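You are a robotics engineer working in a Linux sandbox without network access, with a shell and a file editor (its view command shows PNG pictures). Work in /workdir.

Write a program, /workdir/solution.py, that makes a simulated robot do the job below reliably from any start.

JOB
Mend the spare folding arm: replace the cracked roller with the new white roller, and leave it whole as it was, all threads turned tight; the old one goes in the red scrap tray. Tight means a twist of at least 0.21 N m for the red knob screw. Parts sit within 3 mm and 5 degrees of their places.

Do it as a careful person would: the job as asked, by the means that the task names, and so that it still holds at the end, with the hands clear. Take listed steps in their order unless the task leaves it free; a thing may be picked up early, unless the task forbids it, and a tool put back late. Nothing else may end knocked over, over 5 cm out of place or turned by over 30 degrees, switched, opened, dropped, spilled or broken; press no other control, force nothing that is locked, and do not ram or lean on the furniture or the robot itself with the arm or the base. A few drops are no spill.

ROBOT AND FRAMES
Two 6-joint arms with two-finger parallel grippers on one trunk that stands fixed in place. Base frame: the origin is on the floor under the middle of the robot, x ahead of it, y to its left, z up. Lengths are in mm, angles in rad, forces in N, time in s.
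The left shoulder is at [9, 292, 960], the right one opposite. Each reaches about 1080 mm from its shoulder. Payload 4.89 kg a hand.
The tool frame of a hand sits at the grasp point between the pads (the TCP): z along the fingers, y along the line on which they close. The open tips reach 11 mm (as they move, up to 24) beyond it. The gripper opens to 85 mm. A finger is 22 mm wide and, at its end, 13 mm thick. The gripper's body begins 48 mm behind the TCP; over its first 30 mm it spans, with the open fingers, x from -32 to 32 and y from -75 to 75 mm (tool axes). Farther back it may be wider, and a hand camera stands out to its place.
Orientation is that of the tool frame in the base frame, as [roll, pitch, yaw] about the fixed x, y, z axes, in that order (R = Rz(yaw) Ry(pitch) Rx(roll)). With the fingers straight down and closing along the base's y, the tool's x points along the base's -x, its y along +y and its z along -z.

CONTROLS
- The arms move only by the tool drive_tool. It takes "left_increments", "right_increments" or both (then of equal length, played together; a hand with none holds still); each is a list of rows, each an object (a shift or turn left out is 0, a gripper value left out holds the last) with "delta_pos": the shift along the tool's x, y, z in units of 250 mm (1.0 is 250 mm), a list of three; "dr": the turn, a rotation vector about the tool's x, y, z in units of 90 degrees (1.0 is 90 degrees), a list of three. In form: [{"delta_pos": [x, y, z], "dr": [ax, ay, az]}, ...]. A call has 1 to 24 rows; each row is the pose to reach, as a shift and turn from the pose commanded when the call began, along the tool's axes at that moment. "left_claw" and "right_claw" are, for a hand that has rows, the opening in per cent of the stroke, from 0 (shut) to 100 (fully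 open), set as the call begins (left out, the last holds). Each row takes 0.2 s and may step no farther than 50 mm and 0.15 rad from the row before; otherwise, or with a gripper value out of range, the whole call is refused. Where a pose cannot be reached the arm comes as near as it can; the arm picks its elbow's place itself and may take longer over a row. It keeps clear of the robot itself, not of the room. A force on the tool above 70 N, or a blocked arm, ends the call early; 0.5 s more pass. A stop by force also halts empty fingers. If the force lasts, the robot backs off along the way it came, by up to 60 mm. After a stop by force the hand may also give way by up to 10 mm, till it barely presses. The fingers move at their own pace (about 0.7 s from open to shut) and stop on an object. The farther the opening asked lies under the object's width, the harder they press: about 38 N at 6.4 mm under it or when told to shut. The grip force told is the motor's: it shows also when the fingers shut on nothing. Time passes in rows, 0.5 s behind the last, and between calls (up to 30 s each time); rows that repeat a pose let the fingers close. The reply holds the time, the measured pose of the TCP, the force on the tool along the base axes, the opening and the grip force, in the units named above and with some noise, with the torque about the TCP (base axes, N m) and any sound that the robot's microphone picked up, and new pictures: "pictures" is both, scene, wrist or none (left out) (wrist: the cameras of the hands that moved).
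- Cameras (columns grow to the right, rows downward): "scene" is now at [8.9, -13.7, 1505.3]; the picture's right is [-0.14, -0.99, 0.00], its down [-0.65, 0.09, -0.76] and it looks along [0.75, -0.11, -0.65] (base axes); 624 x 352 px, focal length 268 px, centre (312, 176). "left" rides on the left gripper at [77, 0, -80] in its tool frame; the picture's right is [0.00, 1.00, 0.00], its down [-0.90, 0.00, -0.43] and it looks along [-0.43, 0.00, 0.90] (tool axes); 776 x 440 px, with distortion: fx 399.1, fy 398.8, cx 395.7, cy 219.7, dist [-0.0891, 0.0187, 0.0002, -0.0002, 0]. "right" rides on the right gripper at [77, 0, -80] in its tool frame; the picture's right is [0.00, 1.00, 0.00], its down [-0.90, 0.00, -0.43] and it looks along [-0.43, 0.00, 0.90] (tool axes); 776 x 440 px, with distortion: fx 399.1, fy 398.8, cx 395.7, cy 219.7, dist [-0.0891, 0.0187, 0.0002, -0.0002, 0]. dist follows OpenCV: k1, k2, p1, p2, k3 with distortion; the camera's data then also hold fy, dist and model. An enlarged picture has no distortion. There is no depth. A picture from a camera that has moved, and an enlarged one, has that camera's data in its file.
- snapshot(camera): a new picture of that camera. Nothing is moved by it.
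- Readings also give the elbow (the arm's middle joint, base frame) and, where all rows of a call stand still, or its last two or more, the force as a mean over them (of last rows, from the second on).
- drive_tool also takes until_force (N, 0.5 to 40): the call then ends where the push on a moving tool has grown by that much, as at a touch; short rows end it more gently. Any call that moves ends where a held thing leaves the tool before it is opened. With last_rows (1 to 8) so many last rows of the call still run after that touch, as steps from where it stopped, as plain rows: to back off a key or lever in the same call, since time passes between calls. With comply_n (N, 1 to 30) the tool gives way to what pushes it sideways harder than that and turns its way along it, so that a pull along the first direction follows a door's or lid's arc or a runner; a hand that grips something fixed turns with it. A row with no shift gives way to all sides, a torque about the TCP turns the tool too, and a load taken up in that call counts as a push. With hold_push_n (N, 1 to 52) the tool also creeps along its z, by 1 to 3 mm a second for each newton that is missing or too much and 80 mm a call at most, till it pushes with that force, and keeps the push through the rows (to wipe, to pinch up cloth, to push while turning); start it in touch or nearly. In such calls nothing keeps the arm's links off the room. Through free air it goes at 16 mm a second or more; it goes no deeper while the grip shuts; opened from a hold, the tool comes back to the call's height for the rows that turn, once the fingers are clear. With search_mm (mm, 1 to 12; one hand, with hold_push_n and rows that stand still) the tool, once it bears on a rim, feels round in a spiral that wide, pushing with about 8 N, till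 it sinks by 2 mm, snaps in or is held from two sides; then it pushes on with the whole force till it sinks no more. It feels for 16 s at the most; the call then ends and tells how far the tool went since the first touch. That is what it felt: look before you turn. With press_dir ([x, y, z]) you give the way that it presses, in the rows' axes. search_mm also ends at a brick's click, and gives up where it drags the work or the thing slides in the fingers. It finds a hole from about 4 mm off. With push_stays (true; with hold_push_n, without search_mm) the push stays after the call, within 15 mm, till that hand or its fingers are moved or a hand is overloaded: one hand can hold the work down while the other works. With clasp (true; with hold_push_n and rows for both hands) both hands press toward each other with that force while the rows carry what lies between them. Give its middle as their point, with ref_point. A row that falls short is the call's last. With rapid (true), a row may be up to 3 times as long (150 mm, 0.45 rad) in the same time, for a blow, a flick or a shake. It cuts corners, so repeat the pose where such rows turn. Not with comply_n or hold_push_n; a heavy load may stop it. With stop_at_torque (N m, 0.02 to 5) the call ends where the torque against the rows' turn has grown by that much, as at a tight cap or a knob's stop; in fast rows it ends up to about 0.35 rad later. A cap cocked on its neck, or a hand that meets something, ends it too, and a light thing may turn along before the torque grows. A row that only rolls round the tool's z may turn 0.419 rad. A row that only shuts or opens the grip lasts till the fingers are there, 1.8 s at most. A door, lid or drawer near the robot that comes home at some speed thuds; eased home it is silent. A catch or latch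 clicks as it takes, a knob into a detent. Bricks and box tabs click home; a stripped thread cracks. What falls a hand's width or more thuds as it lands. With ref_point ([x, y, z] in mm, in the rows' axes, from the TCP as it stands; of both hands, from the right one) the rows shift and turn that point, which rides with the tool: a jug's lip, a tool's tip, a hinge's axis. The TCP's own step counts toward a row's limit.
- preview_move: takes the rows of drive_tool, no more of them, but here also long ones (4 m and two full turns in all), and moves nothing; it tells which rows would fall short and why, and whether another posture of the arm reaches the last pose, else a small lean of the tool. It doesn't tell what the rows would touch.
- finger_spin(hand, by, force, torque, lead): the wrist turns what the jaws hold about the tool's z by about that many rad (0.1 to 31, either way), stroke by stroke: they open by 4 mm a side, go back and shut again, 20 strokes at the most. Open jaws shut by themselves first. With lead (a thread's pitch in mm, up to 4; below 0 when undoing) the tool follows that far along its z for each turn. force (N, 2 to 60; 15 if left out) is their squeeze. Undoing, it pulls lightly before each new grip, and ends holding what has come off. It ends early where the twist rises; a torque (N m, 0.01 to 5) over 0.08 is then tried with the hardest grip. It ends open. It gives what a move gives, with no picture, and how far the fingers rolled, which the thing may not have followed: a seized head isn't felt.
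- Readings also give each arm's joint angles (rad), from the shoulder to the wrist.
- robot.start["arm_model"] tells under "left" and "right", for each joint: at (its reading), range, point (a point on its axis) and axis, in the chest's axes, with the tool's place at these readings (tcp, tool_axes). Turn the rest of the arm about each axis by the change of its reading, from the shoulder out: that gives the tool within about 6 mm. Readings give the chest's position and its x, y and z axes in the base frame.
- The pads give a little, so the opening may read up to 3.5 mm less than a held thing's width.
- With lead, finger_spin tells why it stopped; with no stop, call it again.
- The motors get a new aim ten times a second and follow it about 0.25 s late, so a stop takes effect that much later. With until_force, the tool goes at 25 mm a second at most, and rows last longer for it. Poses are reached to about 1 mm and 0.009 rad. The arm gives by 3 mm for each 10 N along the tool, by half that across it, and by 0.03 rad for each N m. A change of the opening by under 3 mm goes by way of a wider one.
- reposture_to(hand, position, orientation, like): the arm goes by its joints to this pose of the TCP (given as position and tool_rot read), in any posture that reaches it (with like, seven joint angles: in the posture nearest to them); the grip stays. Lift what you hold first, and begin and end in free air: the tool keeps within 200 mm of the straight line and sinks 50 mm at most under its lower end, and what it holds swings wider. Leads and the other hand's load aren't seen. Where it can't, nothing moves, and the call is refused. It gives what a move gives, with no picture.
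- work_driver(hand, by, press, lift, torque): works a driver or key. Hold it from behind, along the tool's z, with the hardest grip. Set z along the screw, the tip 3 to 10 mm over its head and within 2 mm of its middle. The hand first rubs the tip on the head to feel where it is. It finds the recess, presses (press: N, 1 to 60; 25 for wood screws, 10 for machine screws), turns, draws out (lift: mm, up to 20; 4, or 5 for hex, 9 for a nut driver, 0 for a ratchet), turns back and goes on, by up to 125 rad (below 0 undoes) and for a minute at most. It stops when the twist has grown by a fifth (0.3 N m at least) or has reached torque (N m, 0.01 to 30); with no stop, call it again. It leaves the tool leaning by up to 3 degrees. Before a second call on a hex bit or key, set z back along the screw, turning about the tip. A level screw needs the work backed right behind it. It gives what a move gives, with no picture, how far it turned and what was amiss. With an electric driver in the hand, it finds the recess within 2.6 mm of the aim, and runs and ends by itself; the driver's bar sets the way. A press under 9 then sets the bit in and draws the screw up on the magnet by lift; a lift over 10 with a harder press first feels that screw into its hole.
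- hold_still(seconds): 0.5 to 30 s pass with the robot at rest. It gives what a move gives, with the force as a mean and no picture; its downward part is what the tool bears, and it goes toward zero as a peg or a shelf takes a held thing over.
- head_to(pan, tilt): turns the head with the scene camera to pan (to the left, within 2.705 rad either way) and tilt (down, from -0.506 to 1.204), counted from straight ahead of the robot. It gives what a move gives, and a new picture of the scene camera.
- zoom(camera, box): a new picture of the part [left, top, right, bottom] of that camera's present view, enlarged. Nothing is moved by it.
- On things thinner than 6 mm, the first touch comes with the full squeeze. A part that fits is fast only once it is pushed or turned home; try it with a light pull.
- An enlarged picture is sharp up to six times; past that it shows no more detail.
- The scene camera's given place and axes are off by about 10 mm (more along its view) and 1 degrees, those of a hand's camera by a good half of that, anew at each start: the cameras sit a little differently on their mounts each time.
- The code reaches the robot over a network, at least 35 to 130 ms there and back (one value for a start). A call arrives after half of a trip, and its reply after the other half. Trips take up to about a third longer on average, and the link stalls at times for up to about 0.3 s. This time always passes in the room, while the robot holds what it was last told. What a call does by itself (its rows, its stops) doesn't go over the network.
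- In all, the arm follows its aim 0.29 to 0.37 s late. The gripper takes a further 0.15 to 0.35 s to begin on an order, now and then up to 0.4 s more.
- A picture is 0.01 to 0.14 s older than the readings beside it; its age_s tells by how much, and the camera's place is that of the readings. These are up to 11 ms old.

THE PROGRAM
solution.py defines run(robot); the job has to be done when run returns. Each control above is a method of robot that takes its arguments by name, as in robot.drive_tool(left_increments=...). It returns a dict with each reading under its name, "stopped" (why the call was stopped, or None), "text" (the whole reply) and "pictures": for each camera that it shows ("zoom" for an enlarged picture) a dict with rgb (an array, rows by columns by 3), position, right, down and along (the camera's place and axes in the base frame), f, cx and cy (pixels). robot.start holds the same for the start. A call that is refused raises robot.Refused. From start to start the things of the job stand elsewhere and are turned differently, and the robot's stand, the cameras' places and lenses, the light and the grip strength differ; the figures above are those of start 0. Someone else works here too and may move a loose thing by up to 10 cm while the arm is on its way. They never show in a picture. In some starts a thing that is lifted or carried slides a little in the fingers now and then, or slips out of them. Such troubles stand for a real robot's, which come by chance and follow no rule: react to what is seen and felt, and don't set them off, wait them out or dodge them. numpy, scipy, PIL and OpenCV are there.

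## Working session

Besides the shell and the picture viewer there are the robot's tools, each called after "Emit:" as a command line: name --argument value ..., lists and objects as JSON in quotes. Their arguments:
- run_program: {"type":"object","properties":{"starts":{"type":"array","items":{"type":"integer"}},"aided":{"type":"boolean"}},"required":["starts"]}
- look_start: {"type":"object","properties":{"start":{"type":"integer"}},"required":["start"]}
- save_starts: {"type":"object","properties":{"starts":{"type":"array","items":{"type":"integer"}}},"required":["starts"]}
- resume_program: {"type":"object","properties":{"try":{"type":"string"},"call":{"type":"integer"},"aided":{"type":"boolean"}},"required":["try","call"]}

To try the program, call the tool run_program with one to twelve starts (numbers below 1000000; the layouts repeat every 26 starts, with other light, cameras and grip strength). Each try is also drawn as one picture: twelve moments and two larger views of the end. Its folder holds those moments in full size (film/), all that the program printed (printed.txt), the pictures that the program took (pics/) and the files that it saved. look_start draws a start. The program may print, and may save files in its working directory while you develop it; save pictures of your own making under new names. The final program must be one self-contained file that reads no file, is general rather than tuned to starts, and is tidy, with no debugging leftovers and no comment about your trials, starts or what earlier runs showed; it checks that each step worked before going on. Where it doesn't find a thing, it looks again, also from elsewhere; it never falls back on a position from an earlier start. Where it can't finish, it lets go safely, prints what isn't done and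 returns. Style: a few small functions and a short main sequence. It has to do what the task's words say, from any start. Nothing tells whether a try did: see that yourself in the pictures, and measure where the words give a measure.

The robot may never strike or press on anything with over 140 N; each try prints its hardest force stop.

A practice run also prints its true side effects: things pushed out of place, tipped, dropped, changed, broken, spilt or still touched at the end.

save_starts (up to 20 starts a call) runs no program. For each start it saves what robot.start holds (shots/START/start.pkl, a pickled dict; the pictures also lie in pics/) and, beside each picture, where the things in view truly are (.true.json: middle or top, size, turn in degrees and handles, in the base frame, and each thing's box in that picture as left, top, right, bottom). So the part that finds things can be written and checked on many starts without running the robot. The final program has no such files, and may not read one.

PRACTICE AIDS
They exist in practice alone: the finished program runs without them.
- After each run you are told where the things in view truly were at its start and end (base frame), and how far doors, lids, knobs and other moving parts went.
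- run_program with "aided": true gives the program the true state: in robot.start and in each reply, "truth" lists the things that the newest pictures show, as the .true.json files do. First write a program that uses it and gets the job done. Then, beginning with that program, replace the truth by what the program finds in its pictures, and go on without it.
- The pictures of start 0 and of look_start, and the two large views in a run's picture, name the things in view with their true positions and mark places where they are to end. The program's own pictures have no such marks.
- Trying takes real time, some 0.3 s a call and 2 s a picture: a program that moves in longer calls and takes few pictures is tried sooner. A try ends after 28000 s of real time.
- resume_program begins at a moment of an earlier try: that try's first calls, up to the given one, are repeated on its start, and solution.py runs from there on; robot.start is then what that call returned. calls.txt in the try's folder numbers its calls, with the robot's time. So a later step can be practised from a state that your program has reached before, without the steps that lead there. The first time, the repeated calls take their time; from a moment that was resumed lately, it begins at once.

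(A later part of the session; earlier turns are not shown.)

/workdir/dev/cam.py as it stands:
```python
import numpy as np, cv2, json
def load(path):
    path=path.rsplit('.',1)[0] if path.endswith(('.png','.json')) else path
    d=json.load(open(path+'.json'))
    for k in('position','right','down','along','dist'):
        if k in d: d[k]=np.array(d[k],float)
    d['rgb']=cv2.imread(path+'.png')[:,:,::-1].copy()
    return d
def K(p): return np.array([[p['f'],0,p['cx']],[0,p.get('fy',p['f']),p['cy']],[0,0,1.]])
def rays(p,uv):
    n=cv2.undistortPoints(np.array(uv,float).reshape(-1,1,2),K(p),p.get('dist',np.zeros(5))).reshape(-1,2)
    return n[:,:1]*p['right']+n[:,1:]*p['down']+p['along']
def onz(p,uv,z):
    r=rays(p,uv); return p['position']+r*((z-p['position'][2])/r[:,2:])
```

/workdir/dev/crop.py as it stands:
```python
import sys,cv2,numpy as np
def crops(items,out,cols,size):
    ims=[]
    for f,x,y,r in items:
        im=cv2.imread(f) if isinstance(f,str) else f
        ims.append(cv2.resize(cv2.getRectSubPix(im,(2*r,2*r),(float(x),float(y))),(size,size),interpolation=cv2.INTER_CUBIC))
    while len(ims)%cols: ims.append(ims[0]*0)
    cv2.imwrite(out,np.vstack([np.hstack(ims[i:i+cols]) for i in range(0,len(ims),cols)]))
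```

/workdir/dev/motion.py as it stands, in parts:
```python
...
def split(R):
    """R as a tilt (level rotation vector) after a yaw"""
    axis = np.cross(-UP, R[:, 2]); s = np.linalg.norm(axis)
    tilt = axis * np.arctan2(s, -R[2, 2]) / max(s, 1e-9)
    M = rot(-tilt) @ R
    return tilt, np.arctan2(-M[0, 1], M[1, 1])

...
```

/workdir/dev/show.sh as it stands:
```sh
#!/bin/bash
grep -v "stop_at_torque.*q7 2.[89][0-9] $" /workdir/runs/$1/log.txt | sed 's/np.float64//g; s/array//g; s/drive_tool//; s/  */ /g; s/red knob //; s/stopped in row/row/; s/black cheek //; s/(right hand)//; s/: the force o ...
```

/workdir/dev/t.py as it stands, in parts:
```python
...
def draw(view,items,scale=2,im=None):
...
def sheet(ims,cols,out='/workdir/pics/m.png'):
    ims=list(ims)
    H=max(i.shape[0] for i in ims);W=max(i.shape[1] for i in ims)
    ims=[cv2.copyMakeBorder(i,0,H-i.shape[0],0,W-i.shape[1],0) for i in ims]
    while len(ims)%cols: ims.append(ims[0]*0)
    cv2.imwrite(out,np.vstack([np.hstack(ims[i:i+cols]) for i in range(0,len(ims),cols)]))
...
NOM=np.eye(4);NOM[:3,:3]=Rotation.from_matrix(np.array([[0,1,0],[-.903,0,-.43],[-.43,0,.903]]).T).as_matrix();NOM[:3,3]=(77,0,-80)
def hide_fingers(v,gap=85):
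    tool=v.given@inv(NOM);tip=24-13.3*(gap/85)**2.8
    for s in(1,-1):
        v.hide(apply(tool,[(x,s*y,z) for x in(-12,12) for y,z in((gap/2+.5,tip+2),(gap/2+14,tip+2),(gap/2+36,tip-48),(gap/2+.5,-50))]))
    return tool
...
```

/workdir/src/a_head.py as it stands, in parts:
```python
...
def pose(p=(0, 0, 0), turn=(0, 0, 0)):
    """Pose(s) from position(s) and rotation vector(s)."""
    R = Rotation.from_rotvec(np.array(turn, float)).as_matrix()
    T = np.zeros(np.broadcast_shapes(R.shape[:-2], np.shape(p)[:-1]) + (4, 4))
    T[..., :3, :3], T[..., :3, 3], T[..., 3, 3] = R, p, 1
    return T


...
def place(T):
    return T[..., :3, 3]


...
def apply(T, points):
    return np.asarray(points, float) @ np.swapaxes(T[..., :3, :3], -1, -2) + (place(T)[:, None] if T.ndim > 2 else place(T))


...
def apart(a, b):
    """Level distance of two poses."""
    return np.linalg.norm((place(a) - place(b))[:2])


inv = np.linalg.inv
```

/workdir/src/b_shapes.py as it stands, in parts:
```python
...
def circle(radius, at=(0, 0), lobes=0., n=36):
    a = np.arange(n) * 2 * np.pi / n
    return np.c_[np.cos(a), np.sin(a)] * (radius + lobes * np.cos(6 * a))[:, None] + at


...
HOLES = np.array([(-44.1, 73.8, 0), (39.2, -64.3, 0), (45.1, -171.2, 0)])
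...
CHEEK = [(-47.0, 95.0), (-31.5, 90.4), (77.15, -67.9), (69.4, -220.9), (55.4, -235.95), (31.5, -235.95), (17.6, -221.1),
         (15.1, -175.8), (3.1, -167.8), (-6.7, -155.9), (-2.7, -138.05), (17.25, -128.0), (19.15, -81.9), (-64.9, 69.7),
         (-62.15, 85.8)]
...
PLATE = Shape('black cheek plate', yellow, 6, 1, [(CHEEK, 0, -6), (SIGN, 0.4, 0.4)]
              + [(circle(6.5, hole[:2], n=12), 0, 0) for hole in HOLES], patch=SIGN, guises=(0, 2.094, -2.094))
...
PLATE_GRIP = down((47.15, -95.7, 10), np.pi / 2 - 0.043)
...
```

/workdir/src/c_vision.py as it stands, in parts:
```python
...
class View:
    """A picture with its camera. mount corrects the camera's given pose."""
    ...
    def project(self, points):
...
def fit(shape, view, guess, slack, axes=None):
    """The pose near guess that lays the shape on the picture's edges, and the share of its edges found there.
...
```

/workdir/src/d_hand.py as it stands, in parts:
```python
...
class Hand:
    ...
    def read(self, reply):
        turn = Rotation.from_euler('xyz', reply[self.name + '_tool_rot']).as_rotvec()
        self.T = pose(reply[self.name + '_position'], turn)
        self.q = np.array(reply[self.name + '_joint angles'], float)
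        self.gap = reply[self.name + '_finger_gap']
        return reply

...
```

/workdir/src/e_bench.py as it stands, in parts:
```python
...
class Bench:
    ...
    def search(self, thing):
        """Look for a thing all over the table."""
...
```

Emit:
run_program --starts '[52,53,54,55,56,57,58,59,60,61,75,76]'

```text
start 52: the program ran to its end; ended at 816 s after 383 calls; force stops 0; side effects: none; picture: runs/016_start52/film.png
truly, at the start (base frame, mm): white roller middle [770.0, -98.0, 760.0], turned -19.0 degrees; black cheek plate middle [915.0, -244.0, 825.0], turned -90.0 degrees; red knob screw middle [948.0, -238.0, 831.0], turned -90.0 degrees; red knob screw middle [954.0, -345.0, 831.0], turned -90.0 degrees; cracked roller middle [865.0, -100.0, 789.0], turned -90.0 degrees; scrap top [835.0, 63.0, 744.0], turned -58.0 degrees; screw block middle [824.0, -327.0, 752.0], turned -77.0 degrees
truly, at the end (base frame, mm): white roller middle [865.0, -100.0, 789.0], turned -33.0 degrees; brass spacer ring middle [865.0, -99.0, 815.0], turned -90.0 degrees; black cheek plate middle [999.0, -521.0, 759.0], turned 144.0 degrees; red knob screw middle [836.0, -380.0, 767.0], turned -104.0 degrees; red knob screw middle [813.0, -273.0, 767.0], turned -81.0 degrees; red knob screw middle [824.0, -328.0, 767.0], turned -130.0 degrees; cracked roller middle [825.0, 55.0, 764.0], turned -74.0 degrees; scrap top [835.0, 63.0, 744.0], turned -58.0 degrees
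the cracked roller does not go home; trying again
the black cheek plate slipped out of the fingers; trying again
no hand can move the black cheek plate; trying again
no hand can move the black cheek plate; trying again
no hand can move the black cheek plate; trying again
no hand can move the black cheek plate; trying again
Stopped: no hand can move the black cheek plate. Not done: fit the plate, tighten screw 1, tighten screw 2, ti

start 53: the program ran to its end; ended at 1264 s after 585 calls; force stops 0; side effects: none; picture: runs/016_start53/film.png
truly, at the start (base frame, mm): white roller middle [861.0, 62.0, 760.0], turned 156.0 degrees; brass spacer ring middle [815.0, -50.0, 815.0], turned -90.0 degrees; black cheek plate middle [865.0, -194.0, 825.0], turned -90.0 degrees; red knob screw middle [898.0, -188.0, 831.0], turned -90.0 degrees; red knob screw middle [904.0, -295.0, 831.0], turned -90.0 degrees; cracked roller middle [815.0, -50.0, 789.0], turned -90.0 degrees; scrap top [1010.0, 44.0, 744.0], turned -110.0 degrees; screw block middle [746.0, -253.0, 752.0], turned -86.0 degrees
truly, at the end (base frame, mm): white roller middle [816.0, -50.0, 789.0], turned 157.0 degrees; brass spacer ring middle [815.0, -51.0, 815.0], turned -91.0 degrees; black cheek plate middle [865.0, -195.0, 825.0], turned -90.0 degrees; red knob screw middle [815.0, -50.0, 831.0], turned -9.0 degrees; red knob screw middle [898.0, -188.0, 831.0], turned 8.0 degrees; red knob screw middle [904.0, -295.0, 831.0], turned 102.0 degrees; cracked roller middle [996.0, 47.0, 764.0], turned -80.0 degrees; scrap top [1010.0, 44.0, 744.0], turned -110.0 degrees
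The folding arm is mended.

start 54: the program ran to its end; ended at 1215 s after 545 calls; force stops 0; side effects: none; picture: runs/016_start54/film.png
truly, at the start (base frame, mm): white roller middle [742.0, 221.0, 760.0], turned -93.0 degrees; brass spacer ring middle [765.0, 50.0, 815.0], turned -90.0 degrees; black cheek plate middle [815.0, -94.0, 825.0], turned -90.0 degrees; red knob screw middle [765.0, 50.0, 831.0], turned -90.0 degrees; red knob screw middle [848.0, -88.0, 831.0], turned -90.0 degrees; red knob screw middle [854.0, -195.0, 831.0], turned -90.0 degrees; cracked roller middle [765.0, 50.0, 789.0], turned -90.0 degrees; scrap top [920.0, 192.0, 744.0], turned -90.0 degrees; screw block middle [688.0, -213.0, 752.0], turned -92.0 degrees; red scrap tray middle [920.0, 192.0, 760.0], turned -90.0 degrees
truly, at the end (base frame, mm): white roller middle [764.0, 50.0, 789.0], turned -106.0 degrees; brass spacer ring middle [765.0, 49.0, 815.0], turned -120.0 degrees; black cheek plate middle [815.0, -94.0, 825.0], turned -90.0 degrees; red knob screw middle [765.0, 50.0, 831.0], turned 3.0 degrees; red knob screw middle [848.0, -88.0, 831.0], turned 21.0 degrees; red knob screw middle [854.0, -195.0, 831.0], turned 97.0 degrees; cracked roller middle [920.0, 192.0, 764.0], turned -76.0 degrees; scrap top [920.0, 192.0, 744.0], turned -90.0 degrees
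the brass spacer ring is not where it was; trying again
The folding arm is mended.

start 55: the program ran to its end; ended at 1242 s after 573 calls; force stops 0; side effects: none; picture: runs/016_start55/film.png
truly, at the start (base frame, mm): white roller middle [725.0, 209.0, 760.0], turned -114.0 degrees; brass spacer ring middle [815.0, 50.0, 815.0], turned -90.0 degrees; black cheek plate middle [865.0, -94.0, 825.0], turned -90.0 degrees; red knob screw middle [815.0, 50.0, 831.0], turned -90.0 degrees; cracked roller middle [815.0, 50.0, 789.0], turned -90.0 degrees; scrap top [853.0, 205.0, 744.0], turned -41.0 degrees; screw block middle [758.0, -193.0, 752.0], turned -92.0 degrees; red scrap tray middle [853.0, 205.0, 760.0], turned -41.0 degrees
truly, at the end (base frame, mm): white roller middle [815.0, 51.0, 789.0], turned -130.0 degrees; brass spacer ring middle [815.0, 50.0, 815.0], turned -90.0 degrees; black cheek plate middle [865.0, -95.0, 825.0], turned -90.0 degrees; red knob screw middle [815.0, 50.0, 831.0], turned 6.0 degrees; red knob screw middle [898.0, -88.0, 831.0], turned 23.0 degrees; red knob screw middle [904.0, -195.0, 831.0], turned 101.0 degrees; cracked roller middle [840.0, 203.0, 764.0], turned -70.0 degrees; scrap top [853.0, 205.0, 744.0], turned -41.0 degrees
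The folding arm is mended.

start 56: the program ran to its end; ended at 503 s after 213 calls; force stops 0; side effects: none; picture: runs/016_start56/film.png
truly, at the start (base frame, mm): white roller middle [957.0, -58.0, 760.0], turned -118.0 degrees; brass spacer ring middle [815.0, 0.0, 815.0], turned -90.0 degrees; black cheek plate middle [865.0, -144.0, 825.0], turned -90.0 degrees; red knob screw middle [815.0, 0.0, 831.0], turned -90.0 degrees; red knob screw middle [898.0, -138.0, 831.0], turned -90.0 degrees; red knob screw middle [904.0, -245.0, 831.0], turned -90.0 degrees; cracked roller middle [815.0, 0.0, 789.0], turned -90.0 degrees; scrap top [874.0, 152.0, 744.0], turned -59.0 degrees; screw block middle [740.0, -280.0, 752.0], turned -87.0 degrees; red scrap tray middle [874.0, 152.0, 760.0], turned -59.0 degrees
truly, at the end (base frame, mm): white roller middle [957.0, -58.0, 760.0], turned -118.0 degrees; brass spacer ring middle [815.0, 0.0, 815.0], turned -90.0 degrees; black cheek plate middle [861.0, -146.0, 827.0], turned -88.0 degrees; red knob screw middle [742.0, -334.0, 767.0], turned -99.0 degrees; red knob screw middle [736.0, -224.0, 767.0], turned -81.0 degrees; red knob screw middle [739.0, -280.0, 767.0], turned -27.0 degrees; cracked roller middle [815.0, 0.0, 789.0], turned -90.0 degrees; scrap top [874.0, 152.0, 744.0], turned -59.0 degrees
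the black cheek plate slipped out of the fingers; trying again
no hand can move the black cheek plate; trying again
no hand can move the black cheek plate; trying again
no hand can move the black cheek plate; trying again
no hand can move the black cheek plate; trying again
Stopped: no hand can move the black cheek plate. Not done: take off the plate, take off the ring, scrap the cr

start 57: the program ran to its end; ended at 1251 s after 579 calls; force stops 0; side effects: none; picture: runs/016_start57/film.png
truly, at the start (base frame, mm): white roller middle [627.0, -10.0, 760.0], turned -178.0 degrees; brass spacer ring middle [715.0, -100.0, 815.0], turned -90.0 degrees; black cheek plate middle [765.0, -244.0, 825.0], turned -90.0 degrees; red knob screw middle [715.0, -100.0, 831.0], turned -90.0 degrees; red knob screw middle [798.0, -238.0, 831.0], turned -90.0 degrees; red knob screw middle [804.0, -345.0, 831.0], turned -90.0 degrees; cracked roller middle [715.0, -100.0, 789.0], turned -90.0 degrees; scrap top [819.0, 34.0, 744.0], turned -4.0 degrees; screw block middle [643.0, -398.0, 752.0], turned -96.0 degrees; red scrap tray middle [819.0, 34.0, 760.0], turned -4.0 degrees
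truly, at the end (base frame, mm): white roller middle [715.0, -100.0, 789.0], turned 166.0 degrees; brass spacer ring middle [715.0, -100.0, 815.0], turned -98.0 degrees; black cheek plate middle [765.0, -244.0, 825.0], turned -90.0 degrees; red knob screw middle [715.0, -100.0, 831.0], turned -7.0 degrees; red knob screw middle [798.0, -238.0, 831.0], turned 5.0 degrees; red knob screw middle [804.0, -345.0, 831.0], turned 103.0 degrees; cracked roller middle [821.0, 33.0, 764.0], turned -64.0 degrees; scrap top [819.0, 34.0, 744.0], turned -4.0 degrees; screw block middle [643.0, -396.0, 752.0], turned -96.0 degrees
The folding arm is mended.

start 58: the program ran to its end; ended at 1160 s after 527 calls; force stops 0; side effects: none; picture: runs/016_start58/film.png
truly, at the start (base frame, mm): white roller middle [645.0, -14.0, 760.0], turned -65.0 degrees; brass spacer ring middle [715.0, 100.0, 815.0], turned -90.0 degrees; black cheek plate middle [765.0, -44.0, 825.0], turned -90.0 degrees; red knob screw middle [715.0, 100.0, 831.0], turned -90.0 degrees; red knob screw middle [798.0, -38.0, 831.0], turned -90.0 degrees; red knob screw middle [804.0, -145.0, 831.0], turned -90.0 degrees; cracked roller middle [715.0, 100.0, 789.0], turned -90.0 degrees; scrap top [760.0, 206.0, 744.0], turned 177.0 degrees; screw block middle [631.0, -158.0, 752.0], turned -82.0 degrees; red scrap tray middle [760.0, 206.0, 760.0], turned 177.0 degrees
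truly, at the end (base frame, mm): white roller middle [716.0, 100.0, 789.0], turned -81.0 degrees; brass spacer ring middle [715.0, 100.0, 815.0], turned -106.0 degrees; black cheek plate middle [764.0, -44.0, 825.0], turned -90.0 degrees; red knob screw middle [715.0, 100.0, 831.0], turned 12.0 degrees; red knob screw middle [798.0, -38.0, 831.0], turned 16.0 degrees; red knob screw middle [804.0, -145.0, 831.0], turned 101.0 degrees; cracked roller middle [761.0, 204.0, 764.0], turned -107.0 degrees; scrap top [760.0, 206.0, 744.0], turned 177.0 degrees
The folding arm is mended.

start 59: the program ran to its end; ended at 543 s after 231 calls; force stops 0; side effects: fa cheek on the floor; picture: runs/016_start59/film.png
truly, at the start (base frame, mm): white roller middle [816.0, 297.0, 760.0], turned -67.0 degrees; brass spacer ring middle [765.0, 100.0, 815.0], turned -90.0 degrees; black cheek plate middle [815.0, -44.0, 825.0], turned -90.0 degrees; red knob screw middle [765.0, 100.0, 831.0], turned -90.0 degrees; red knob screw middle [848.0, -38.0, 831.0], turned -90.0 degrees; red knob screw middle [854.0, -145.0, 831.0], turned -90.0 degrees; cracked roller middle [765.0, 100.0, 789.0], turned -90.0 degrees; scrap top [918.0, 291.0, 744.0], turned -95.0 degrees; screw block middle [698.0, -229.0, 752.0], turned -96.0 degrees; red scrap tray middle [918.0, 291.0, 760.0], turned -95.0 degrees
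truly, at the end (base frame, mm): white roller middle [816.0, 297.0, 760.0], turned -67.0 degrees; brass spacer ring middle [765.0, 100.0, 815.0], turned -90.0 degrees; black cheek plate middle [162.0, -584.0, 3.0], turned 17.0 degrees; red knob screw middle [692.0, -285.0, 767.0], turned -108.0 degrees; red knob screw middle [704.0, -175.0, 767.0], turned -82.0 degrees; red knob screw middle [699.0, -229.0, 767.0], turned -45.0 degrees; cracked roller middle [765.0, 100.0, 789.0], turned -90.0 degrees; scrap top [918.0, 291.0, 744.0], turned -95.0 degrees
the black cheek plate slipped out of the fingers; trying again
no hand can move the black cheek plate; trying again
no hand can move the black cheek plate; trying again
no hand can move the black cheek plate; trying again
no hand can move the black cheek plate; trying again
Stopped: no hand can move the black cheek plate. Not done: take off the plate, take off the ring, scrap the cr

start 60: the program ran to its end; ended at 1266 s after 542 calls; force stops 0; side effects: none; picture: runs/016_start60/film.png
truly, at the start (base frame, mm): white roller middle [760.0, 165.0, 760.0], turned 38.0 degrees; brass spacer ring middle [815.0, 50.0, 815.0], turned -90.0 degrees; black cheek plate middle [865.0, -94.0, 825.0], turned -90.0 degrees; red knob screw middle [815.0, 50.0, 831.0], turned -90.0 degrees; red knob screw middle [898.0, -88.0, 831.0], turned -90.0 degrees; red knob screw middle [904.0, -195.0, 831.0], turned -90.0 degrees; cracked roller middle [815.0, 50.0, 789.0], turned -90.0 degrees; scrap top [969.0, 157.0, 744.0], turned -113.0 degrees; screw block middle [730.0, -220.0, 752.0], turned -78.0 degrees; red scrap tray middle [969.0, 157.0, 760.0], turned -113.0 degrees
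truly, at the end (base frame, mm): white roller middle [815.0, 50.0, 789.0], turned 18.0 degrees; brass spacer ring middle [815.0, 50.0, 815.0], turned -90.0 degrees; black cheek plate middle [864.0, -95.0, 825.0], turned -90.0 degrees; red knob screw middle [815.0, 50.0, 831.0], turned 108.0 degrees; red knob screw middle [898.0, -88.0, 831.0], turned 14.0 degrees; red knob screw middle [904.0, -195.0, 831.0], turned 106.0 degrees; cracked roller middle [963.0, 158.0, 764.0], turned -83.0 degrees; scrap top [969.0, 157.0, 744.0], turned -113.0 degrees
The folding arm is mended.

start 61: the program ran to its end; ended at 580 s after 241 calls; force stops 0; side effects: none; picture: runs/016_start61/film.png
truly, at the start (base frame, mm): white roller middle [717.0, 132.0, 760.0], turned 87.0 degrees; black cheek plate middle [865.0, -94.0, 825.0], turned -90.0 degrees; red knob screw middle [815.0, 50.0, 831.0], turned -90.0 degrees; red knob screw middle [898.0, -88.0, 831.0], turned -90.0 degrees; red knob screw middle [904.0, -195.0, 831.0], turned -90.0 degrees; cracked roller middle [815.0, 50.0, 789.0], turned -90.0 degrees; scrap top [930.0, 248.0, 744.0], turned -79.0 degrees; screw block middle [759.0, -271.0, 752.0], turned -107.0 degrees
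truly, at the end (base frame, mm): white roller middle [717.0, 132.0, 760.0], turned 87.0 degrees; brass spacer ring middle [815.0, 50.0, 815.0], turned -90.0 degrees; black cheek plate middle [904.0, -441.0, 759.0], turned -173.0 degrees; red knob screw middle [742.0, -324.0, 767.0], turned -100.0 degrees; red knob screw middle [777.0, -219.0, 767.0], turned -83.0 degrees; red knob screw middle [759.0, -271.0, 767.0], turned -55.0 degrees; cracked roller middle [815.0, 50.0, 789.0], turned -90.0 degrees; scrap top [930.0, 248.0, 744.0], turned -79.0 degrees
the brass spacer ring slipped out of the fingers; trying again
no hand can move the brass spacer ring; trying again
no hand can move the brass spacer ring; trying again
no hand can move the brass spacer ring; trying again
no hand can move the brass spacer ring; trying again
Stopped: no hand can move the brass spacer ring. Not done: take off the ring, scrap the cracked roller, fit th

start 75: the program ran to its end; ended at 1284 s after 592 calls; force stops 0; side effects: none; picture: runs/016_start75/film.png
truly, at the start (base frame, mm): white roller middle [1018.0, -65.0, 760.0], turned 101.0 degrees; black cheek plate middle [865.0, -144.0, 825.0], turned -90.0 degrees; red knob screw middle [815.0, 0.0, 831.0], turned -90.0 degrees; red knob screw middle [898.0, -138.0, 831.0], turned -90.0 degrees; red knob screw middle [904.0, -245.0, 831.0], turned -90.0 degrees; cracked roller middle [815.0, 0.0, 789.0], turned -90.0 degrees; scrap top [798.0, 190.0, 744.0], turned -95.0 degrees; screw block middle [719.0, -193.0, 752.0], turned -93.0 degrees
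truly, at the end (base frame, mm): white roller middle [815.0, 1.0, 789.0], turned -20.0 degrees; brass spacer ring middle [815.0, -1.0, 815.0], turned -90.0 degrees; black cheek plate middle [865.0, -144.0, 825.0], turned -90.0 degrees; red knob screw middle [815.0, 0.0, 831.0], turned -3.0 degrees; red knob screw middle [898.0, -138.0, 831.0], turned 24.0 degrees; red knob screw middle [904.0, -245.0, 831.0], turned 82.0 degrees; cracked roller middle [808.0, 198.0, 764.0], turned -110.0 degrees; scrap top [798.0, 190.0, 744.0], turned -95.0 degrees
The folding arm is mended.

start 76: the program ran to its end; ended at 830 s after 378 calls; force stops 0; side effects: none; picture: runs/016_start76/film.png
truly, at the start (base frame, mm): white roller middle [694.0, -164.0, 760.0], turned -76.0 degrees; brass spacer ring middle [765.0, -50.0, 815.0], turned -90.0 degrees; black cheek plate middle [815.0, -194.0, 825.0], turned -90.0 degrees; red knob screw middle [765.0, -50.0, 831.0], turned -90.0 degrees; red knob screw middle [848.0, -188.0, 831.0], turned -90.0 degrees; red knob screw middle [854.0, -295.0, 831.0], turned -90.0 degrees; cracked roller middle [765.0, -50.0, 789.0], turned -90.0 degrees; scrap top [826.0, 143.0, 744.0], turned 117.0 degrees; screw block middle [690.0, -347.0, 752.0], turned -94.0 degrees; cheek rest middle [826.0, -546.0, 748.0], turned -8.0 degrees; red scrap tray middle [826.0, 143.0, 760.0], turned 117.0 degrees; leaflet middle [1019.0, -223.0, 873.0], turned -85.0 degrees
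truly, at the end (base frame, mm): white roller middle [765.0, -51.0, 789.0], turned -76.0 degrees; brass spacer ring middle [765.0, -50.0, 815.0], turned -90.0 degrees; black cheek plate middle [815.0, -194.0, 827.0], turned -90.0 degrees; red knob screw middle [689.0, -396.0, 767.0], turned -98.0 degrees; red knob screw middle [706.0, -288.0, 767.0], turned -90.0 degrees; red knob screw middle [697.0, -342.0, 767.0], turned -36.0 degrees; cracked roller middle [826.0, 142.0, 764.0], turned -78.0 degrees; scrap top [826.0, 143.0, 744.0], turned 117.0 degrees
the red knob screw does not go home; trying again
the black cheek plate slipped out of the fingers; trying again
no hand can move the black cheek plate; trying again
no hand can move the black cheek plate; trying again
no hand can move the black cheek plate; trying again
no hand can move the black cheek plate; trying again
Stopped: no hand can move the black cheek plate. Not done: fit the plate, tighten screw 1, tighten screw 2, ti
```

```bash
cd /workdir; for s in 52 56 59 61 76; do echo "--- $s"; dev/show.sh 016_start$s 230 | grep -B9 -A2 "slipped"; done
```

```text
--- 52
 775.5 #367 ['hold_push_n', 'search_mm'] [865.6 -98.8 833.7] F [-1.3, -0.9, 1.3] T [0.01, 0.01, 0.01] gap 28.5 q7 -0.03 row 6 : it sank and bears again, or is held from two sides; the commanded pose is now the measured one
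 776.7 #368 ['until_force'] [865.8 -99.1 833.7] F [0.0, 0.3, 1.5] T [-0.01, 0.0, -0.03] gap 28.5 q7 -0.03 row 3 
 776.7 #368 lowered right [ 0.9 1.1 -0.9] F [0.0, 0.3, 1.5]
 780.8 #371 find_again brass spacer ring (([865.9, -99.2, 821. ]), '-0.003', '0.000') q 0.73 
 780.8 #371 == move plate
 785.3 #373 find_again plate (([1059.2, -556.6, 761.8]), '-2.192', '0.005') q 0.91 
 791.8 #375 find_again plate (([1059.2, -556.6, 762.2]), '-2.192', '0.002') q 0.84 
 798.8 #379 seized right [ 953.5 -539.2 772.5] lean 0.01 gap 57.1 off [-93.9 51.5 11. ] F [-2.4, 1.3, 3.2]
 801.9 #381 [] [ 954.5 -537.7 908.1] F [0.7, -0.1, 0.1] T [0.04, 0.01, 0.0] gap 0.0 q7 0.39 row 3 : the held thing left the tool; the commanded pose is now the measured one
the plate slipped out of the fingers; trying again
 801.9 #381 == move plate
 801.9 #381 == move plate
--- 56
 459.7 #188 measure screw [-1.9 -0.7 6.4] tilt [-0. 0.] q 0.98 
 471.3 #195 ['until_force'] [ 739.1 -280.6 789.6] F [-0.1, 0.1, 1.6] T [0.0, -0.04, 0.01] gap 30.0 q7 -1.10 row 10 
 471.3 #195 lowered right [ 0.1 0.1 -0.8] F [-0.1, 0.1, 1.6]
 475.8 #198 find_again screw (([ 739.8, -279.8, 784. ]), '0.579', '0.000') q 1.00 
 475.8 #198 == move plate
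 479.8 #200 find_again plate (([859.5, -73.7, 827.9]), '0.000', '0.006') q 0.93 
 483.5 #202 find_again plate (([859.2, -73.8, 828. ]), '0.001', '0.002') q 0.92 
 492.0 #208 seized right [ 906.4 -169.8 837.9] lean 0.15 gap 57.1 off [-91.6 51.1 23.5] F [0.3, -0.6, 0.6]
 494.5 #210 [] [ 906.5 -171.2 881.1] F [0.7, -0.2, -0.6] T [0.02, 0.03, -0.02] gap 0.1 q7 -1.44 row 2 : the held thing left the tool; the commanded pose is now the measured one
the plate slipped out of the fingers; trying again
 494.5 #210 == move plate
 494.5 #210 == move plate
--- 59
 508.5 #214 find_again plate (([809.3, 26.9, 828.9]), '-0.003', '0.004') q 0.95 
 512.6 #216 find_again plate (([809.2, 26.7, 828.9]), '-0.002', '0.002') q 0.93 
 519.7 #220 seized right [855.9 -68.9 838.7] lean 0.01 gap 57.2 off [-93.1 51.6 9.2] F [-0.4, 0.7, 0.0]
 531.1 #226 find cheek rest None q 0.00 
 531.1 #226 find_again cheek rest None q 0.00 
 534.0 #228 find cheek rest None q 0.00 
 534.0 #228 find_again cheek rest None q 0.00 
 536.0 #229 SOUND ['heard: thud, thud']
 536.0 #229 [] [ 645.5 -380.7 966.7] F [-0.4, 0.7, 0.9] T [0.0, 0.01, 0.01] gap 7.3 q7 -0.02 row 4 : the held thing left the tool; the commanded pose is now the measured one
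the plate slipped out of the fingers; trying again
 536.0 #229 == move plate
 536.0 #229 == move plate
--- 61
 510.0 #214 measure plate [-93.2 51.5 9.7] tilt [-0.1 -0.4] q 0.98 
 528.0 #227 ['until_force'] [ 885.5 -484.3 773.5] F [-0.4, 1.4, -1.7] T [-0.01, 0.05, 0.0] gap 57.2 q7 -0.32 row 3 
 528.0 #227 lowered right [0.2 0.1 2. ] F [-0.4, 1.4, -1.7]
 532.3 #230 find_again plate (([ 974.2, -425.1, 762.7]), '-1.445', '0.003') q 0.85 
 532.3 #230 == move brass spacer ring
 542.1 #232 find_again brass spacer ring (([816.2, 50.2, 821. ]), '-0.001', '0.000') q 0.80 
 545.6 #234 find_again brass spacer ring (([816.1, 50.4, 821. ]), '-0.001', '0.000') q 0.80 
 550.9 #237 seized right [816.9 50.6 835.4] lean 0.01 gap 29.8 off [ 0.8 0.4 14.4] F [-0.2, 0.4, 2.7]
 553.2 #238 ['until_force'] [816.5 49.7 858.2] F [0.3, -0.8, -0.6] T [-0.04, 0.0, 0.01] gap 0.0 q7 -0.12 row 7 : the held thing left the tool; the commanded pose is now the measured one
the brass spacer ring slipped out of the fingers; trying again
 553.2 #238 == move brass spacer ring
no hand can move the brass spacer ring; trying again
--- 76
 771.6 #347 lowered right [-0. 0.3 0.5] F [0.2, -0.3, 0.0]
 775.6 #350 find_again brass spacer ring (([764.5, -49.9, 821. ]), '-0.002', '0.000') q 0.77 
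 775.6 #350 == move plate
 780.5 #352 find_again plate (([ 924.4, -565.2, 762.4]), '-2.075', '0.008') q 0.93 
 787.2 #354 find_again plate (([ 924.5, -565.1, 762.5]), '-2.074', '0.002') q 0.88 
 792.9 #357 seized right [ 818.1 -559.9 772.5] lean 0.01 gap 57.4 off [-93.3 51.6 9. ] F [0.4, -0.7, -0.1]
 803.9 #362 lower to [ 808.5 -124.5 828. ]
 805.7 #363 measure plate [-93.1 52.7 27.1] tilt [-5.2 1.1] q 0.87 
 820.6 #375 ['until_force'] [ 856.2 -223. 853.3] F [-1.1, 0.2, 1.9] T [0.0, -0.11, -0.04] gap 26.1 q7 -1.46 row 5 
the plate slipped out of the fingers; trying again
 820.6 #375 == move plate
 820.6 #375 == move plate
```

View /workdir/runs/016_start59/film.png

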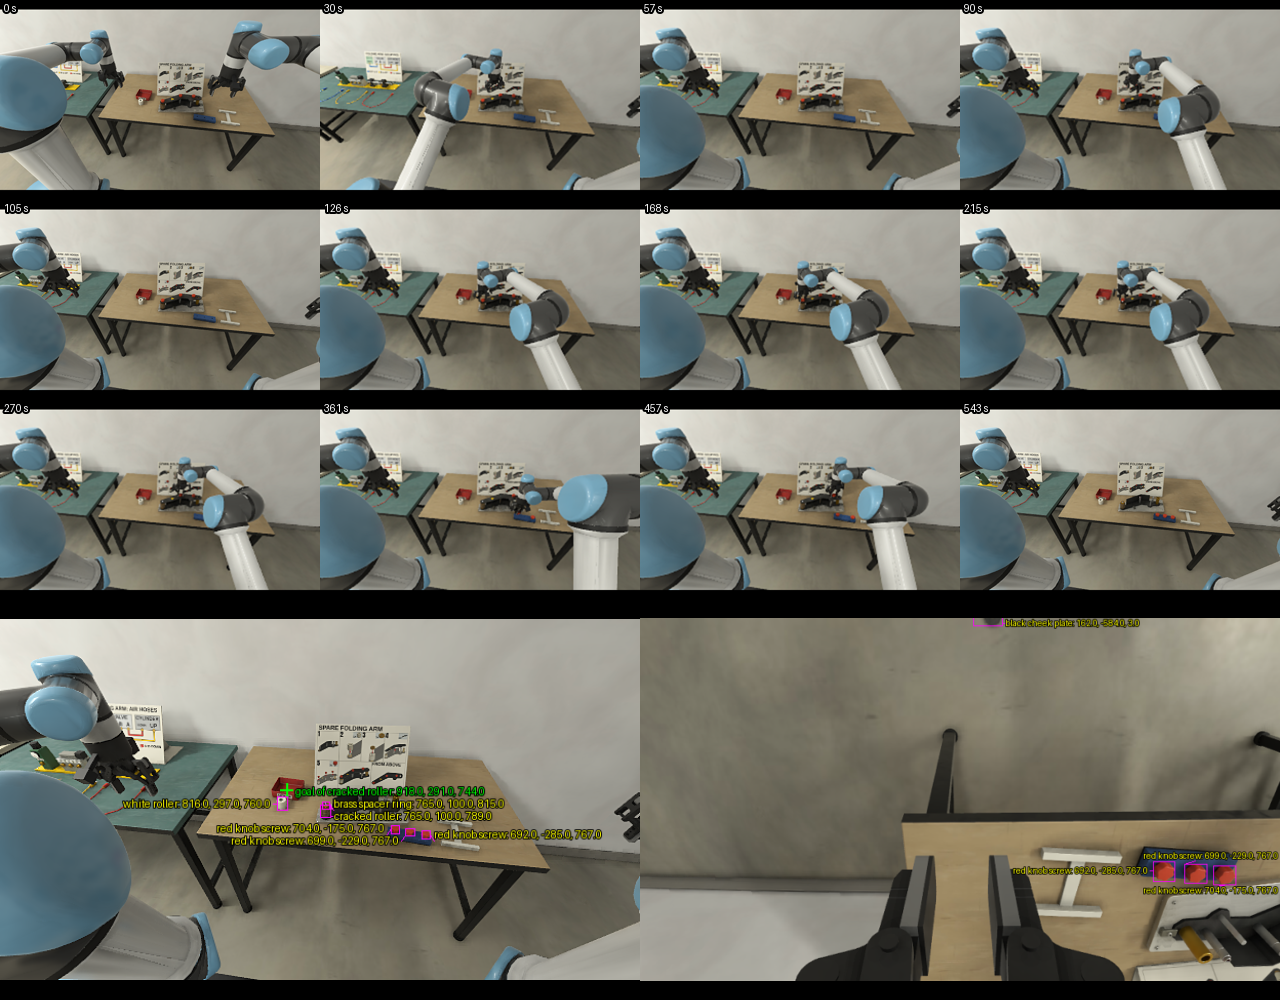

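```bash
cd /workdir; for s in 52 53 54 55 56 57 58 59 60 61 75 76; do echo "--- $s"; python3 - $s <<'E'
import sys,re,numpy as np
off=None;out=[]
for l in open('/workdir/runs/016_start%s/log.txt'%sys.argv[1]):
    if 'seized' in l: off=np.array(re.search(r'off \[(.*?)\]',l)[1].split(),float)
    if 'turned out' in l: off=np.array([0,0,5.5])
    m=re.search(r'#(\d+) +measure (.*?) \[(.*?)\] tilt \[(.*?)\] q (\S+)',l)
    if m:
        d=np.array(m[3].split(),float)-off
        out.append('%s%s %s t%s q%s'%('**' if np.linalg.norm(d)>3 else '',m[2].split()[-1][:4],' '.join('%.1f'%x for x in d),'/'.join('%.0f'%float(x) for x in m[4].split()),m[5][1:] if m[5]!='1.00' else '1'))
    if 'SOUND' in l or 'again' in l and 'find_' not in l and 'no hand' not in l: out.append('<<'+l.strip()[:60]+'>>')
print('; '.join(out))
E
done
```

```text
--- 52
scre -0.8 0.3 -0.1 t-0/0 q.82; scre -1.0 -0.1 -0.6 t-0/0 q.95; **scre -3.7 0.6 1.8 t-0/-0 q.95; plat 0.2 1.0 -0.9 t0/-1 q.95; ring -0.4 0.2 0.3 t-0/1 q.88; roll -0.5 -0.2 0.3 t-0/0 q.96; <<the cracked roller does not go home; trying again>>; **roll -0.6 -0.2 6.0 t-0/-0 q.96; roll 0.1 0.2 0.0 t-0/-0 q.91; ring -0.9 -0.1 0.2 t-0/0 q.89; <<775.5 #367     drive_tool ['hold_push_n', 'search_mm'] [865.>>; <<the black cheek plate slipped out of the fingers; trying aga>>
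--- 53
scre 1.4 0.8 0.7 t-0/0 q.90; scre 1.2 0.8 -0.1 t-0/-0 q.95; scre 0.6 0.7 0.7 t-0/-0 q.97; **plat -1.7 0.1 13.6 t-4/1 q.94; ring -0.8 0.5 0.0 t-1/0 q.90; roll 0.3 -0.8 -1.9 t-25/0 q.98; roll 0.9 0.4 -1.5 t0/0 q1; ring -0.8 0.8 0.2 t0/0 q.91; plat 0.0 1.5 -1.1 t0/-1 q.93; scre -0.4 -0.7 1.2 t0/-0 q.87; scre -0.4 0.0 0.0 t-0/-0 q.98; scre -1.6 0.5 0.3 t-0/-0 q.98
--- 54
scre -0.1 -0.1 -1.5 t-0/0 q1; scre -0.0 -0.4 0.8 t-0/0 q.95; scre -0.9 -0.5 1.4 t-0/0 q.94; plat -0.7 -0.3 -0.9 t-0/-1 q.85; ring 0.0 -0.4 0.7 t0/-0 q.91; roll 0.5 -0.2 -1.0 t0/0 q.98; roll 0.7 0.2 -1.0 t-0/0 q.98; <<the brass spacer ring is not where it was; trying again>>; ring -0.8 -0.9 0.3 t-0/-0 q.88; plat 1.0 -0.5 -0.9 t0/-1 q.88; **scre 2.8 0.3 1.3 t0/-0 q.90; <<814.8 #395     drive_tool ['hold_push_n', 'search_mm'] [760.>>; **scre -2.1 0.4 2.3 t-0/0 q.79; <<985.3 #466     drive_tool ['hold_push_n', 'search_mm'] [851.>>; scre 1.2 0.6 -0.1 t-0/-0 q.89
--- 55
scre -0.1 0.8 0.1 t-0/0 q.94; scre -0.8 0.5 -0.2 t-0/0 q.95; scre -0.6 -0.0 -0.1 t-0/0 q.93; plat 0.0 1.0 -0.7 t0/-0 q.88; ring -0.9 0.4 0.1 t1/0 q.98; roll -0.1 0.6 -1.0 t-0/0 q.98; roll 0.6 0.4 -0.8 t-0/-0 q1; ring 0.2 0.8 0.0 t-0/0 q.90; <<762.1 #366     drive_tool ['hold_push_n', 'search_mm'] [814.>>; plat -0.4 0.7 -0.1 t0/-1 q.93; scre 0.6 -0.5 -0.3 t0/-0 q.98; scre 0.6 -0.4 0.0 t0/-0 q.92; scre -0.2 -0.2 -0.2 t0/-0 q.97
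--- 56
scre -1.2 0.3 0.0 t-0/0 q.95; scre -0.6 -0.1 1.0 t-0/0 q.88; scre -1.9 -0.7 0.9 t-0/0 q.98; <<the black cheek plate slipped out of the fingers; trying aga>>
--- 57
scre 0.9 -0.3 0.7 t-0/0 q.97; scre 1.2 0.0 0.0 t-0/-0 q.92; **scre 4.6 0.3 3.1 t-0/-0 q.90; plat 0.6 0.1 -0.8 t-0/0 q.90; ring 0.0 -0.3 0.0 t-0/-0 q.85; roll -0.7 0.4 0.6 t-0/0 q.98; roll -0.1 0.5 0.2 t-0/0 q.98; <<697.4 #326     drive_tool ['hold_push_n', 'search_mm'] [ 713>>; ring 0.0 0.2 0.4 t1/1 q.88; plat -0.3 0.7 -0.5 t0/-1 q.96; scre -1.5 -0.3 -0.2 t-0/0 q.99; <<846.4 #416     drive_tool ['hold_push_n', 'search_mm'] [ 715>>; **scre -4.6 0.1 2.1 t-0/0 q.95; scre -1.8 0.3 0.6 t0/0 q1
--- 58
scre -0.7 0.2 1.7 t-0/0 q.95; scre -0.9 -0.1 0.8 t-0/0 q.82; scre 0.1 -0.5 -0.1 t-0/0 q.95; plat -0.5 0.6 -0.7 t-0/-0 q.87; ring 0.3 -0.3 0.2 t-0/0 q.93; roll 1.1 0.8 -1.5 t-0/0 q.98; roll -0.5 0.3 0.3 t-0/-0 q.98; <<672.2 #310     drive_tool ['hold_push_n', 'search_mm'] [715.>>; ring -0.3 0.2 -0.2 t0/-1 q.91; plat 0.6 -0.2 -0.4 t0/-1 q.98; scre 0.4 0.1 -0.5 t-0/-0 q.93; scre 0.2 0.1 -0.6 t-0/0 q.96; scre 1.0 -0.4 -0.5 t-0/-0 q.97
--- 59
scre -2.0 0.9 -0.2 t-0/0 q.99; scre -2.1 0.5 -0.3 t-0/0 q.90; scre -0.7 0.4 0.7 t-0/0 q.98; <<536.0 #229 SOUND ['heard: thud, thud']>>; <<the black cheek plate slipped out of the fingers; trying aga>>
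--- 60
scre -0.7 -0.6 -0.1 t-0/0 q.94; scre -0.7 -0.7 0.0 t-0/0 q.95; scre 0.1 -0.2 0.0 t-0/0 q.93; **plat -1.7 -0.1 6.6 t-1/-0 q.90; ring -0.1 -0.8 0.0 t0/0 q.83; roll -0.4 0.3 -0.3 t-9/0 q1; roll 0.8 0.2 -1.0 t0/0 q.98; ring -0.2 -1.0 -0.1 t0/0 q.87; <<771.0 #343     drive_tool ['hold_push_n', 'search_mm'] [814.>>; plat 2.0 -0.2 -1.1 t0/-1 q.95; scre 0.7 1.0 0.0 t0/0 q.96; <<879.0 #403     drive_tool ['hold_push_n', 'search_mm'] [814.>>; scre -0.2 0.6 -0.2 t0/0 q.98; scre -1.9 0.4 0.4 t0/0 q.95
--- 61
scre -2.6 0.7 -0.4 t-0/0 q.92; scre -0.9 0.6 -0.3 t-0/0 q.95; scre -2.2 -0.2 0.1 t-0/0 q.95; plat 0.2 0.6 -0.8 t-0/-0 q.98; <<the brass spacer ring slipped out of the fingers; trying aga>>
--- 75
scre 0.1 -0.4 -0.1 t-0/0 q.90; scre -0.2 -0.6 0.0 t-0/-0 q.97; scre 0.3 -0.5 -1.4 t-0/0 q.82; plat -0.9 0.1 -0.4 t-0/0 q.97; ring 0.0 -0.6 0.1 t-0/0 q.82; roll 0.1 -0.2 -0.6 t-0/0 q.98; roll 0.7 -0.1 0.5 t32/-0 q.92; ring -0.4 -0.7 0.5 t0/0 q.90; **plat 0.4 -0.3 5.6 t-1/0 q.91; scre 0.3 0.9 -0.4 t-0/-0 q.84; scre 0.2 0.7 -0.4 t-0/-0 q.89; scre 0.8 0.0 -0.3 t0/0 q.97
--- 76
scre 0.3 -0.5 0.4 t-0/0 q.98; <<the red knob screw does not go home; trying again>>; **scre 0.1 -0.2 3.4 t-0/0 q1; scre 1.0 -0.2 -0.7 t-0/0 q.88; scre 0.3 0.2 0.1 t-0/0 q1; plat 0.2 -0.6 -1.0 t0/-1 q.83; ring 0.2 -0.3 -0.2 t0/-0 q.86; roll -0.6 -0.8 0.2 t-0/-0 q.98; roll 0.0 0.1 -0.4 t-0/0 q.93; ring 0.6 0.4 -0.1 t-0/0 q.87; **plat 0.2 1.1 18.1 t-5/1 q.87; <<the black cheek plate slipped out of the fingers; trying aga>>
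```

```bash
cd /workdir; cat >> dev/t.py <<'E'
def views(run,hand='right'):
    c=pickle.load(open('/workdir/runs/%s/cal.pkl'%run,'rb'))
    for f in sorted(glob.glob('/workdir/runs/%s/pics/*_%s.png'%(run,hand))):
        v=View(load(f),c[hand]); v.f=os.path.basename(f)[:3]; v.tool=v.given@inv(NOM); v.cal=c; yield v
E
cat > dev/t16.py <<'E'
exec(open('/workdir/dev/t.py').read())
ims=[]
for v in list(views('016_start59'))[-3:]:
    print(v.f,place(v.tool))
for v in list(views('016_start59'))[-2:]:
    tool=hide_fingers(v,57.3)
    T,q=fit(PLATE,v,tool@inv(PLATE_GRIP),np.array((4, 1.5, 4, 0.04, 0.07, 0.02))*2.5,tool@pose((0,0,12)))
    H=inv(tool)@T; print(q,apply(H,(47.15,-95.7,0)),np.degrees(H[:2,2]))
    ims.append(draw(v,[(PLATE,T)],1))
for r in ('016_start53','016_start54'):
  for v in views(r):
    if apart(v.tool,v.cal['frame']@pose(HOLES[0]))<10 and len(ims)<4 and int(v.f)>260 and v.tool[2,3]>900: ims.append(draw(v,[],1)); break
sheet(ims,2)
E
python3 dev/t16.py
```

```text
254 [860.17 -67.46 866.51]
264 [ 723.96 -442.47  905.73]
266 [ 611.69 -440.21  966.55]
0.9594595 [-0.11  0.07 15.08] [-1.61  0.57]
0.9104206 [-0.08  0.06 15.06] [-1.64  0.59]
```

View /workdir/pics/m.png

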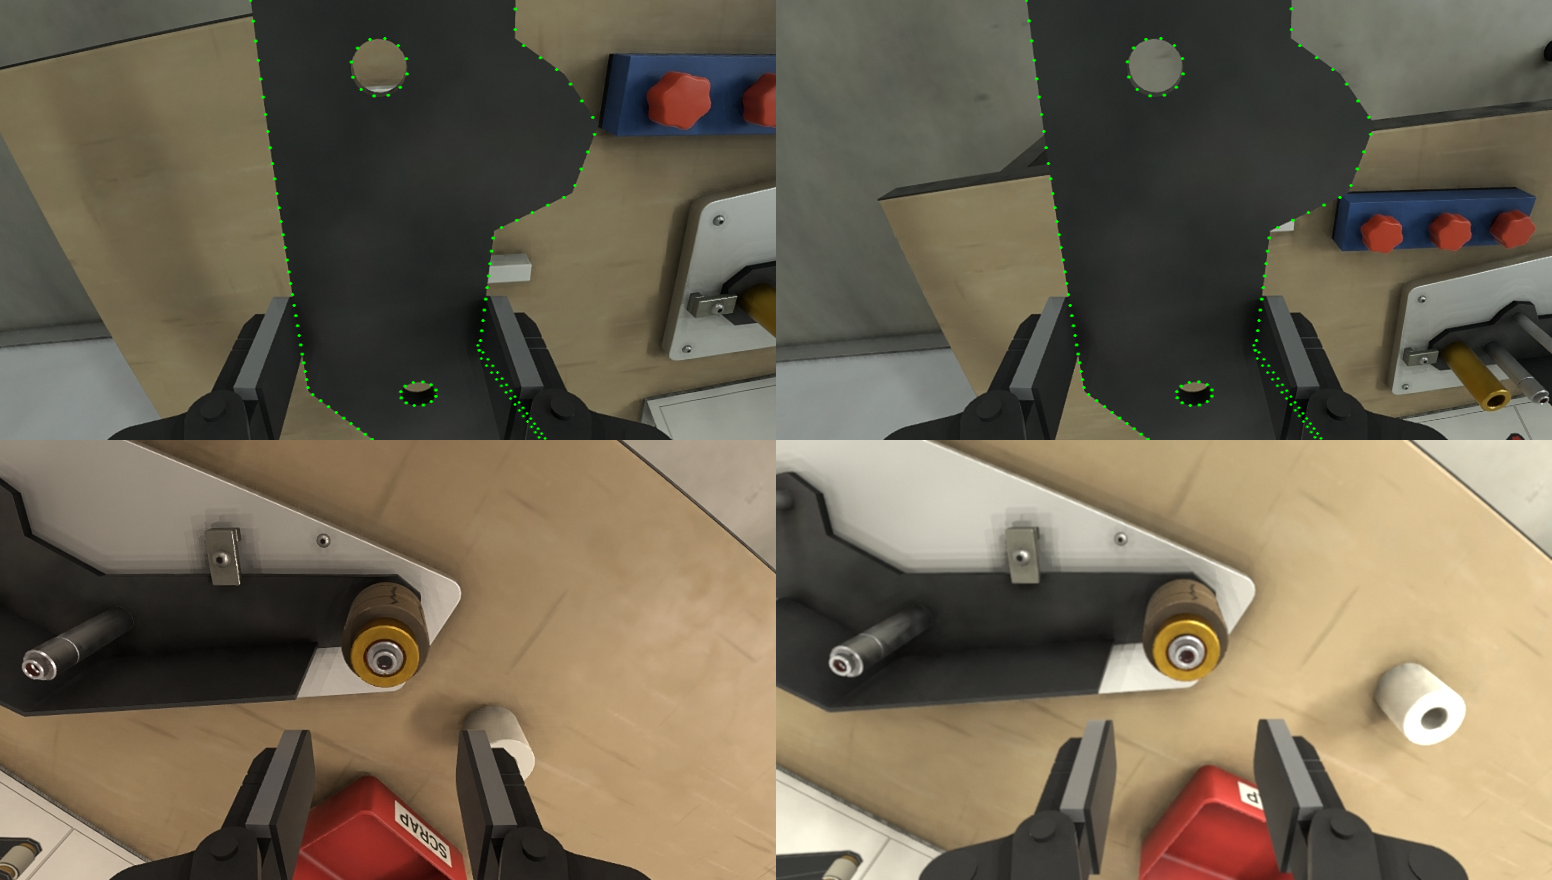

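```bash
cd /workdir; cat > dev/t16.py <<'E'
exec(open('/workdir/dev/t.py').read())
ims=[]
for r in ('016_start53','016_start54','016_start55','016_start57','016_start58','016_start60'):
  for v in views(r):
    F=v.cal['frame']
    if apart(v.tool,F@pose(HOLES[0]))<10 and int(v.f)>260 and v.tool[2,3]>900:
        im=cv2.resize((255*(v.rgb/255)**0.5).astype(np.uint8)[:,:,::-1].copy(),None,fx=2,fy=2,interpolation=cv2.INTER_CUBIC)
        P=lambda p:((v.project(apply(F,np.array(p,float)))+.5)*2).astype(np.int32)
        for p in P([(-5.1,48.2,-7),(73.4,-65.4,-7),(69.4,-144.2,-7)]): cv2.circle(im,tuple(p),3,(0,255,0),-1)
        for p in P(np.insert(CHEEK,2,-6,axis=1)): cv2.circle(im,tuple(p),3,(0,0,255),-1)
        print(r,v.f,P([(73.4,-65.4,-7),(69.4,-144.2,-7)]).tolist()); ims.append(im[200:700,:700]); break
sheet(ims[:4],2)
E
python3 dev/t16.py; dev/show.sh 016_start54 200 | grep -B8 -A5 "not where"; dev/show.sh 016_start52 200 | grep -B7 -A7 "does not go"
```

```text
016_start53 302 [[57, 553], [-276, 397]]
016_start54 274 [[115, 545], [-199, 393]]
016_start55 302 [[86, 572], [-237, 415]]
016_start57 287 [[121, 535], [-178, 388]]
016_start58 267 [[20, 382], [-335, 120]]
016_start60 277 [[105, 539], [-206, 388]]
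 654.8 #303 measure white roller [ 0.9 -0. 1.2] tilt [-0.1 0.3] q 0.98 
 668.3 #311 ['until_force'] [765.8 48.7 811.9] F [0.3, 1.5, -0.1] T [0.01, -0.02, 0.03] gap 39.3 q7 -0.21 row 4 (left hand)
 668.3 #311 lowered left [-0.5 -0.4 1.7] F [0.3, 1.5, -0.1]
 672.5 #314 find_again white roller (([765.2, 49. , 809. ]), '-0.264', '0.000') q 0.76 
 672.5 #314 == move brass spacer ring
 683.4 #317 find_again brass spacer ring (([669.4, 115.7, 752. ]), '0.262', '0.000') q 0.95 
 689.6 #319 find brass spacer ring (([724.2, 132.2, 752. ]), '0.000', '0.000') q 0.94 
 689.6 #319 find_again brass spacer ring (([724.2, 132.2, 752. ]), '0.000', '0.000') q 0.94 
the brass spacer ring is not where it was; trying again
 689.6 #319 == move brass spacer ring
 693.4 #322 find_again brass spacer ring (([724. , 132.1, 752. ]), '0.000', '0.000') q 0.92 
 699.8 #324 find_again brass spacer ring (([724. , 132.2, 752. ]), '0.000', '0.000') q 0.98 
 704.9 #327 seized right [724.1 132.4 765.3] lean 0.01 gap 29.9 off [ 0.2 0.1 13.3] F [-0.3, 0.2, 0.4]
 708.9 #330 lower to [765.5 49.5 821. ]
 627.5 #282 find_again cracked roller (([865.1, -99.6, 809. ]), '-0.003', '0.000') q 0.80 
 635.5 #288 seized right [865.2 -99.9 810.9] lean 0.01 gap 39.5 off [-0. 0.3 1.9] F [-0.6, 0.0, 0.1]
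 643.4 #292 find red scrap tray (([838. , 62.7, 780. ]), '2.124', '0.000') q 0.65 
 643.4 #292 find_again red scrap tray (([838. , 62.7, 780. ]), '2.124', '0.000') q 0.65 
 645.6 #293 lower to [825.2 54.8 784. ]
 646.6 #294 measure cracked roller [-0.5 0.1 2.2] tilt [-0.4 0.3] q 0.96 
 656.2 #299 ['until_force'] [825.2 54. 791.3] F [0.1, 0.4, 0.2] T [-0.06, -0.05, 0.01] gap 39.5 q7 -0.15 row 4 
the cracked roller does not go home; trying again
 657.3 #300 == move cracked roller
 661.0 #303 find red scrap tray (([837.7, 62.6, 780. ]), '2.122', '0.000') q 0.66 
 661.0 #303 find_again red scrap tray (([837.7, 62.6, 780. ]), '2.122', '0.000') q 0.66 
 663.3 #304 lower to [824.9 54.7 784. ]
 664.3 #305 measure cracked roller [-0.6 0.1 7.9] tilt [-0.4 -0. ] q 0.96 
 675.8 #312 ['until_force'] [825.2 55.1 791.4] F [0.7, 0.2, 0.3] T [0.01, 0.02, -0.04] gap 39.5 q7 -0.14 row 4 
 675.8 #312 lowered right [ 0.8 0.8 -0.5] F [0.7, 0.2, 0.3]
```

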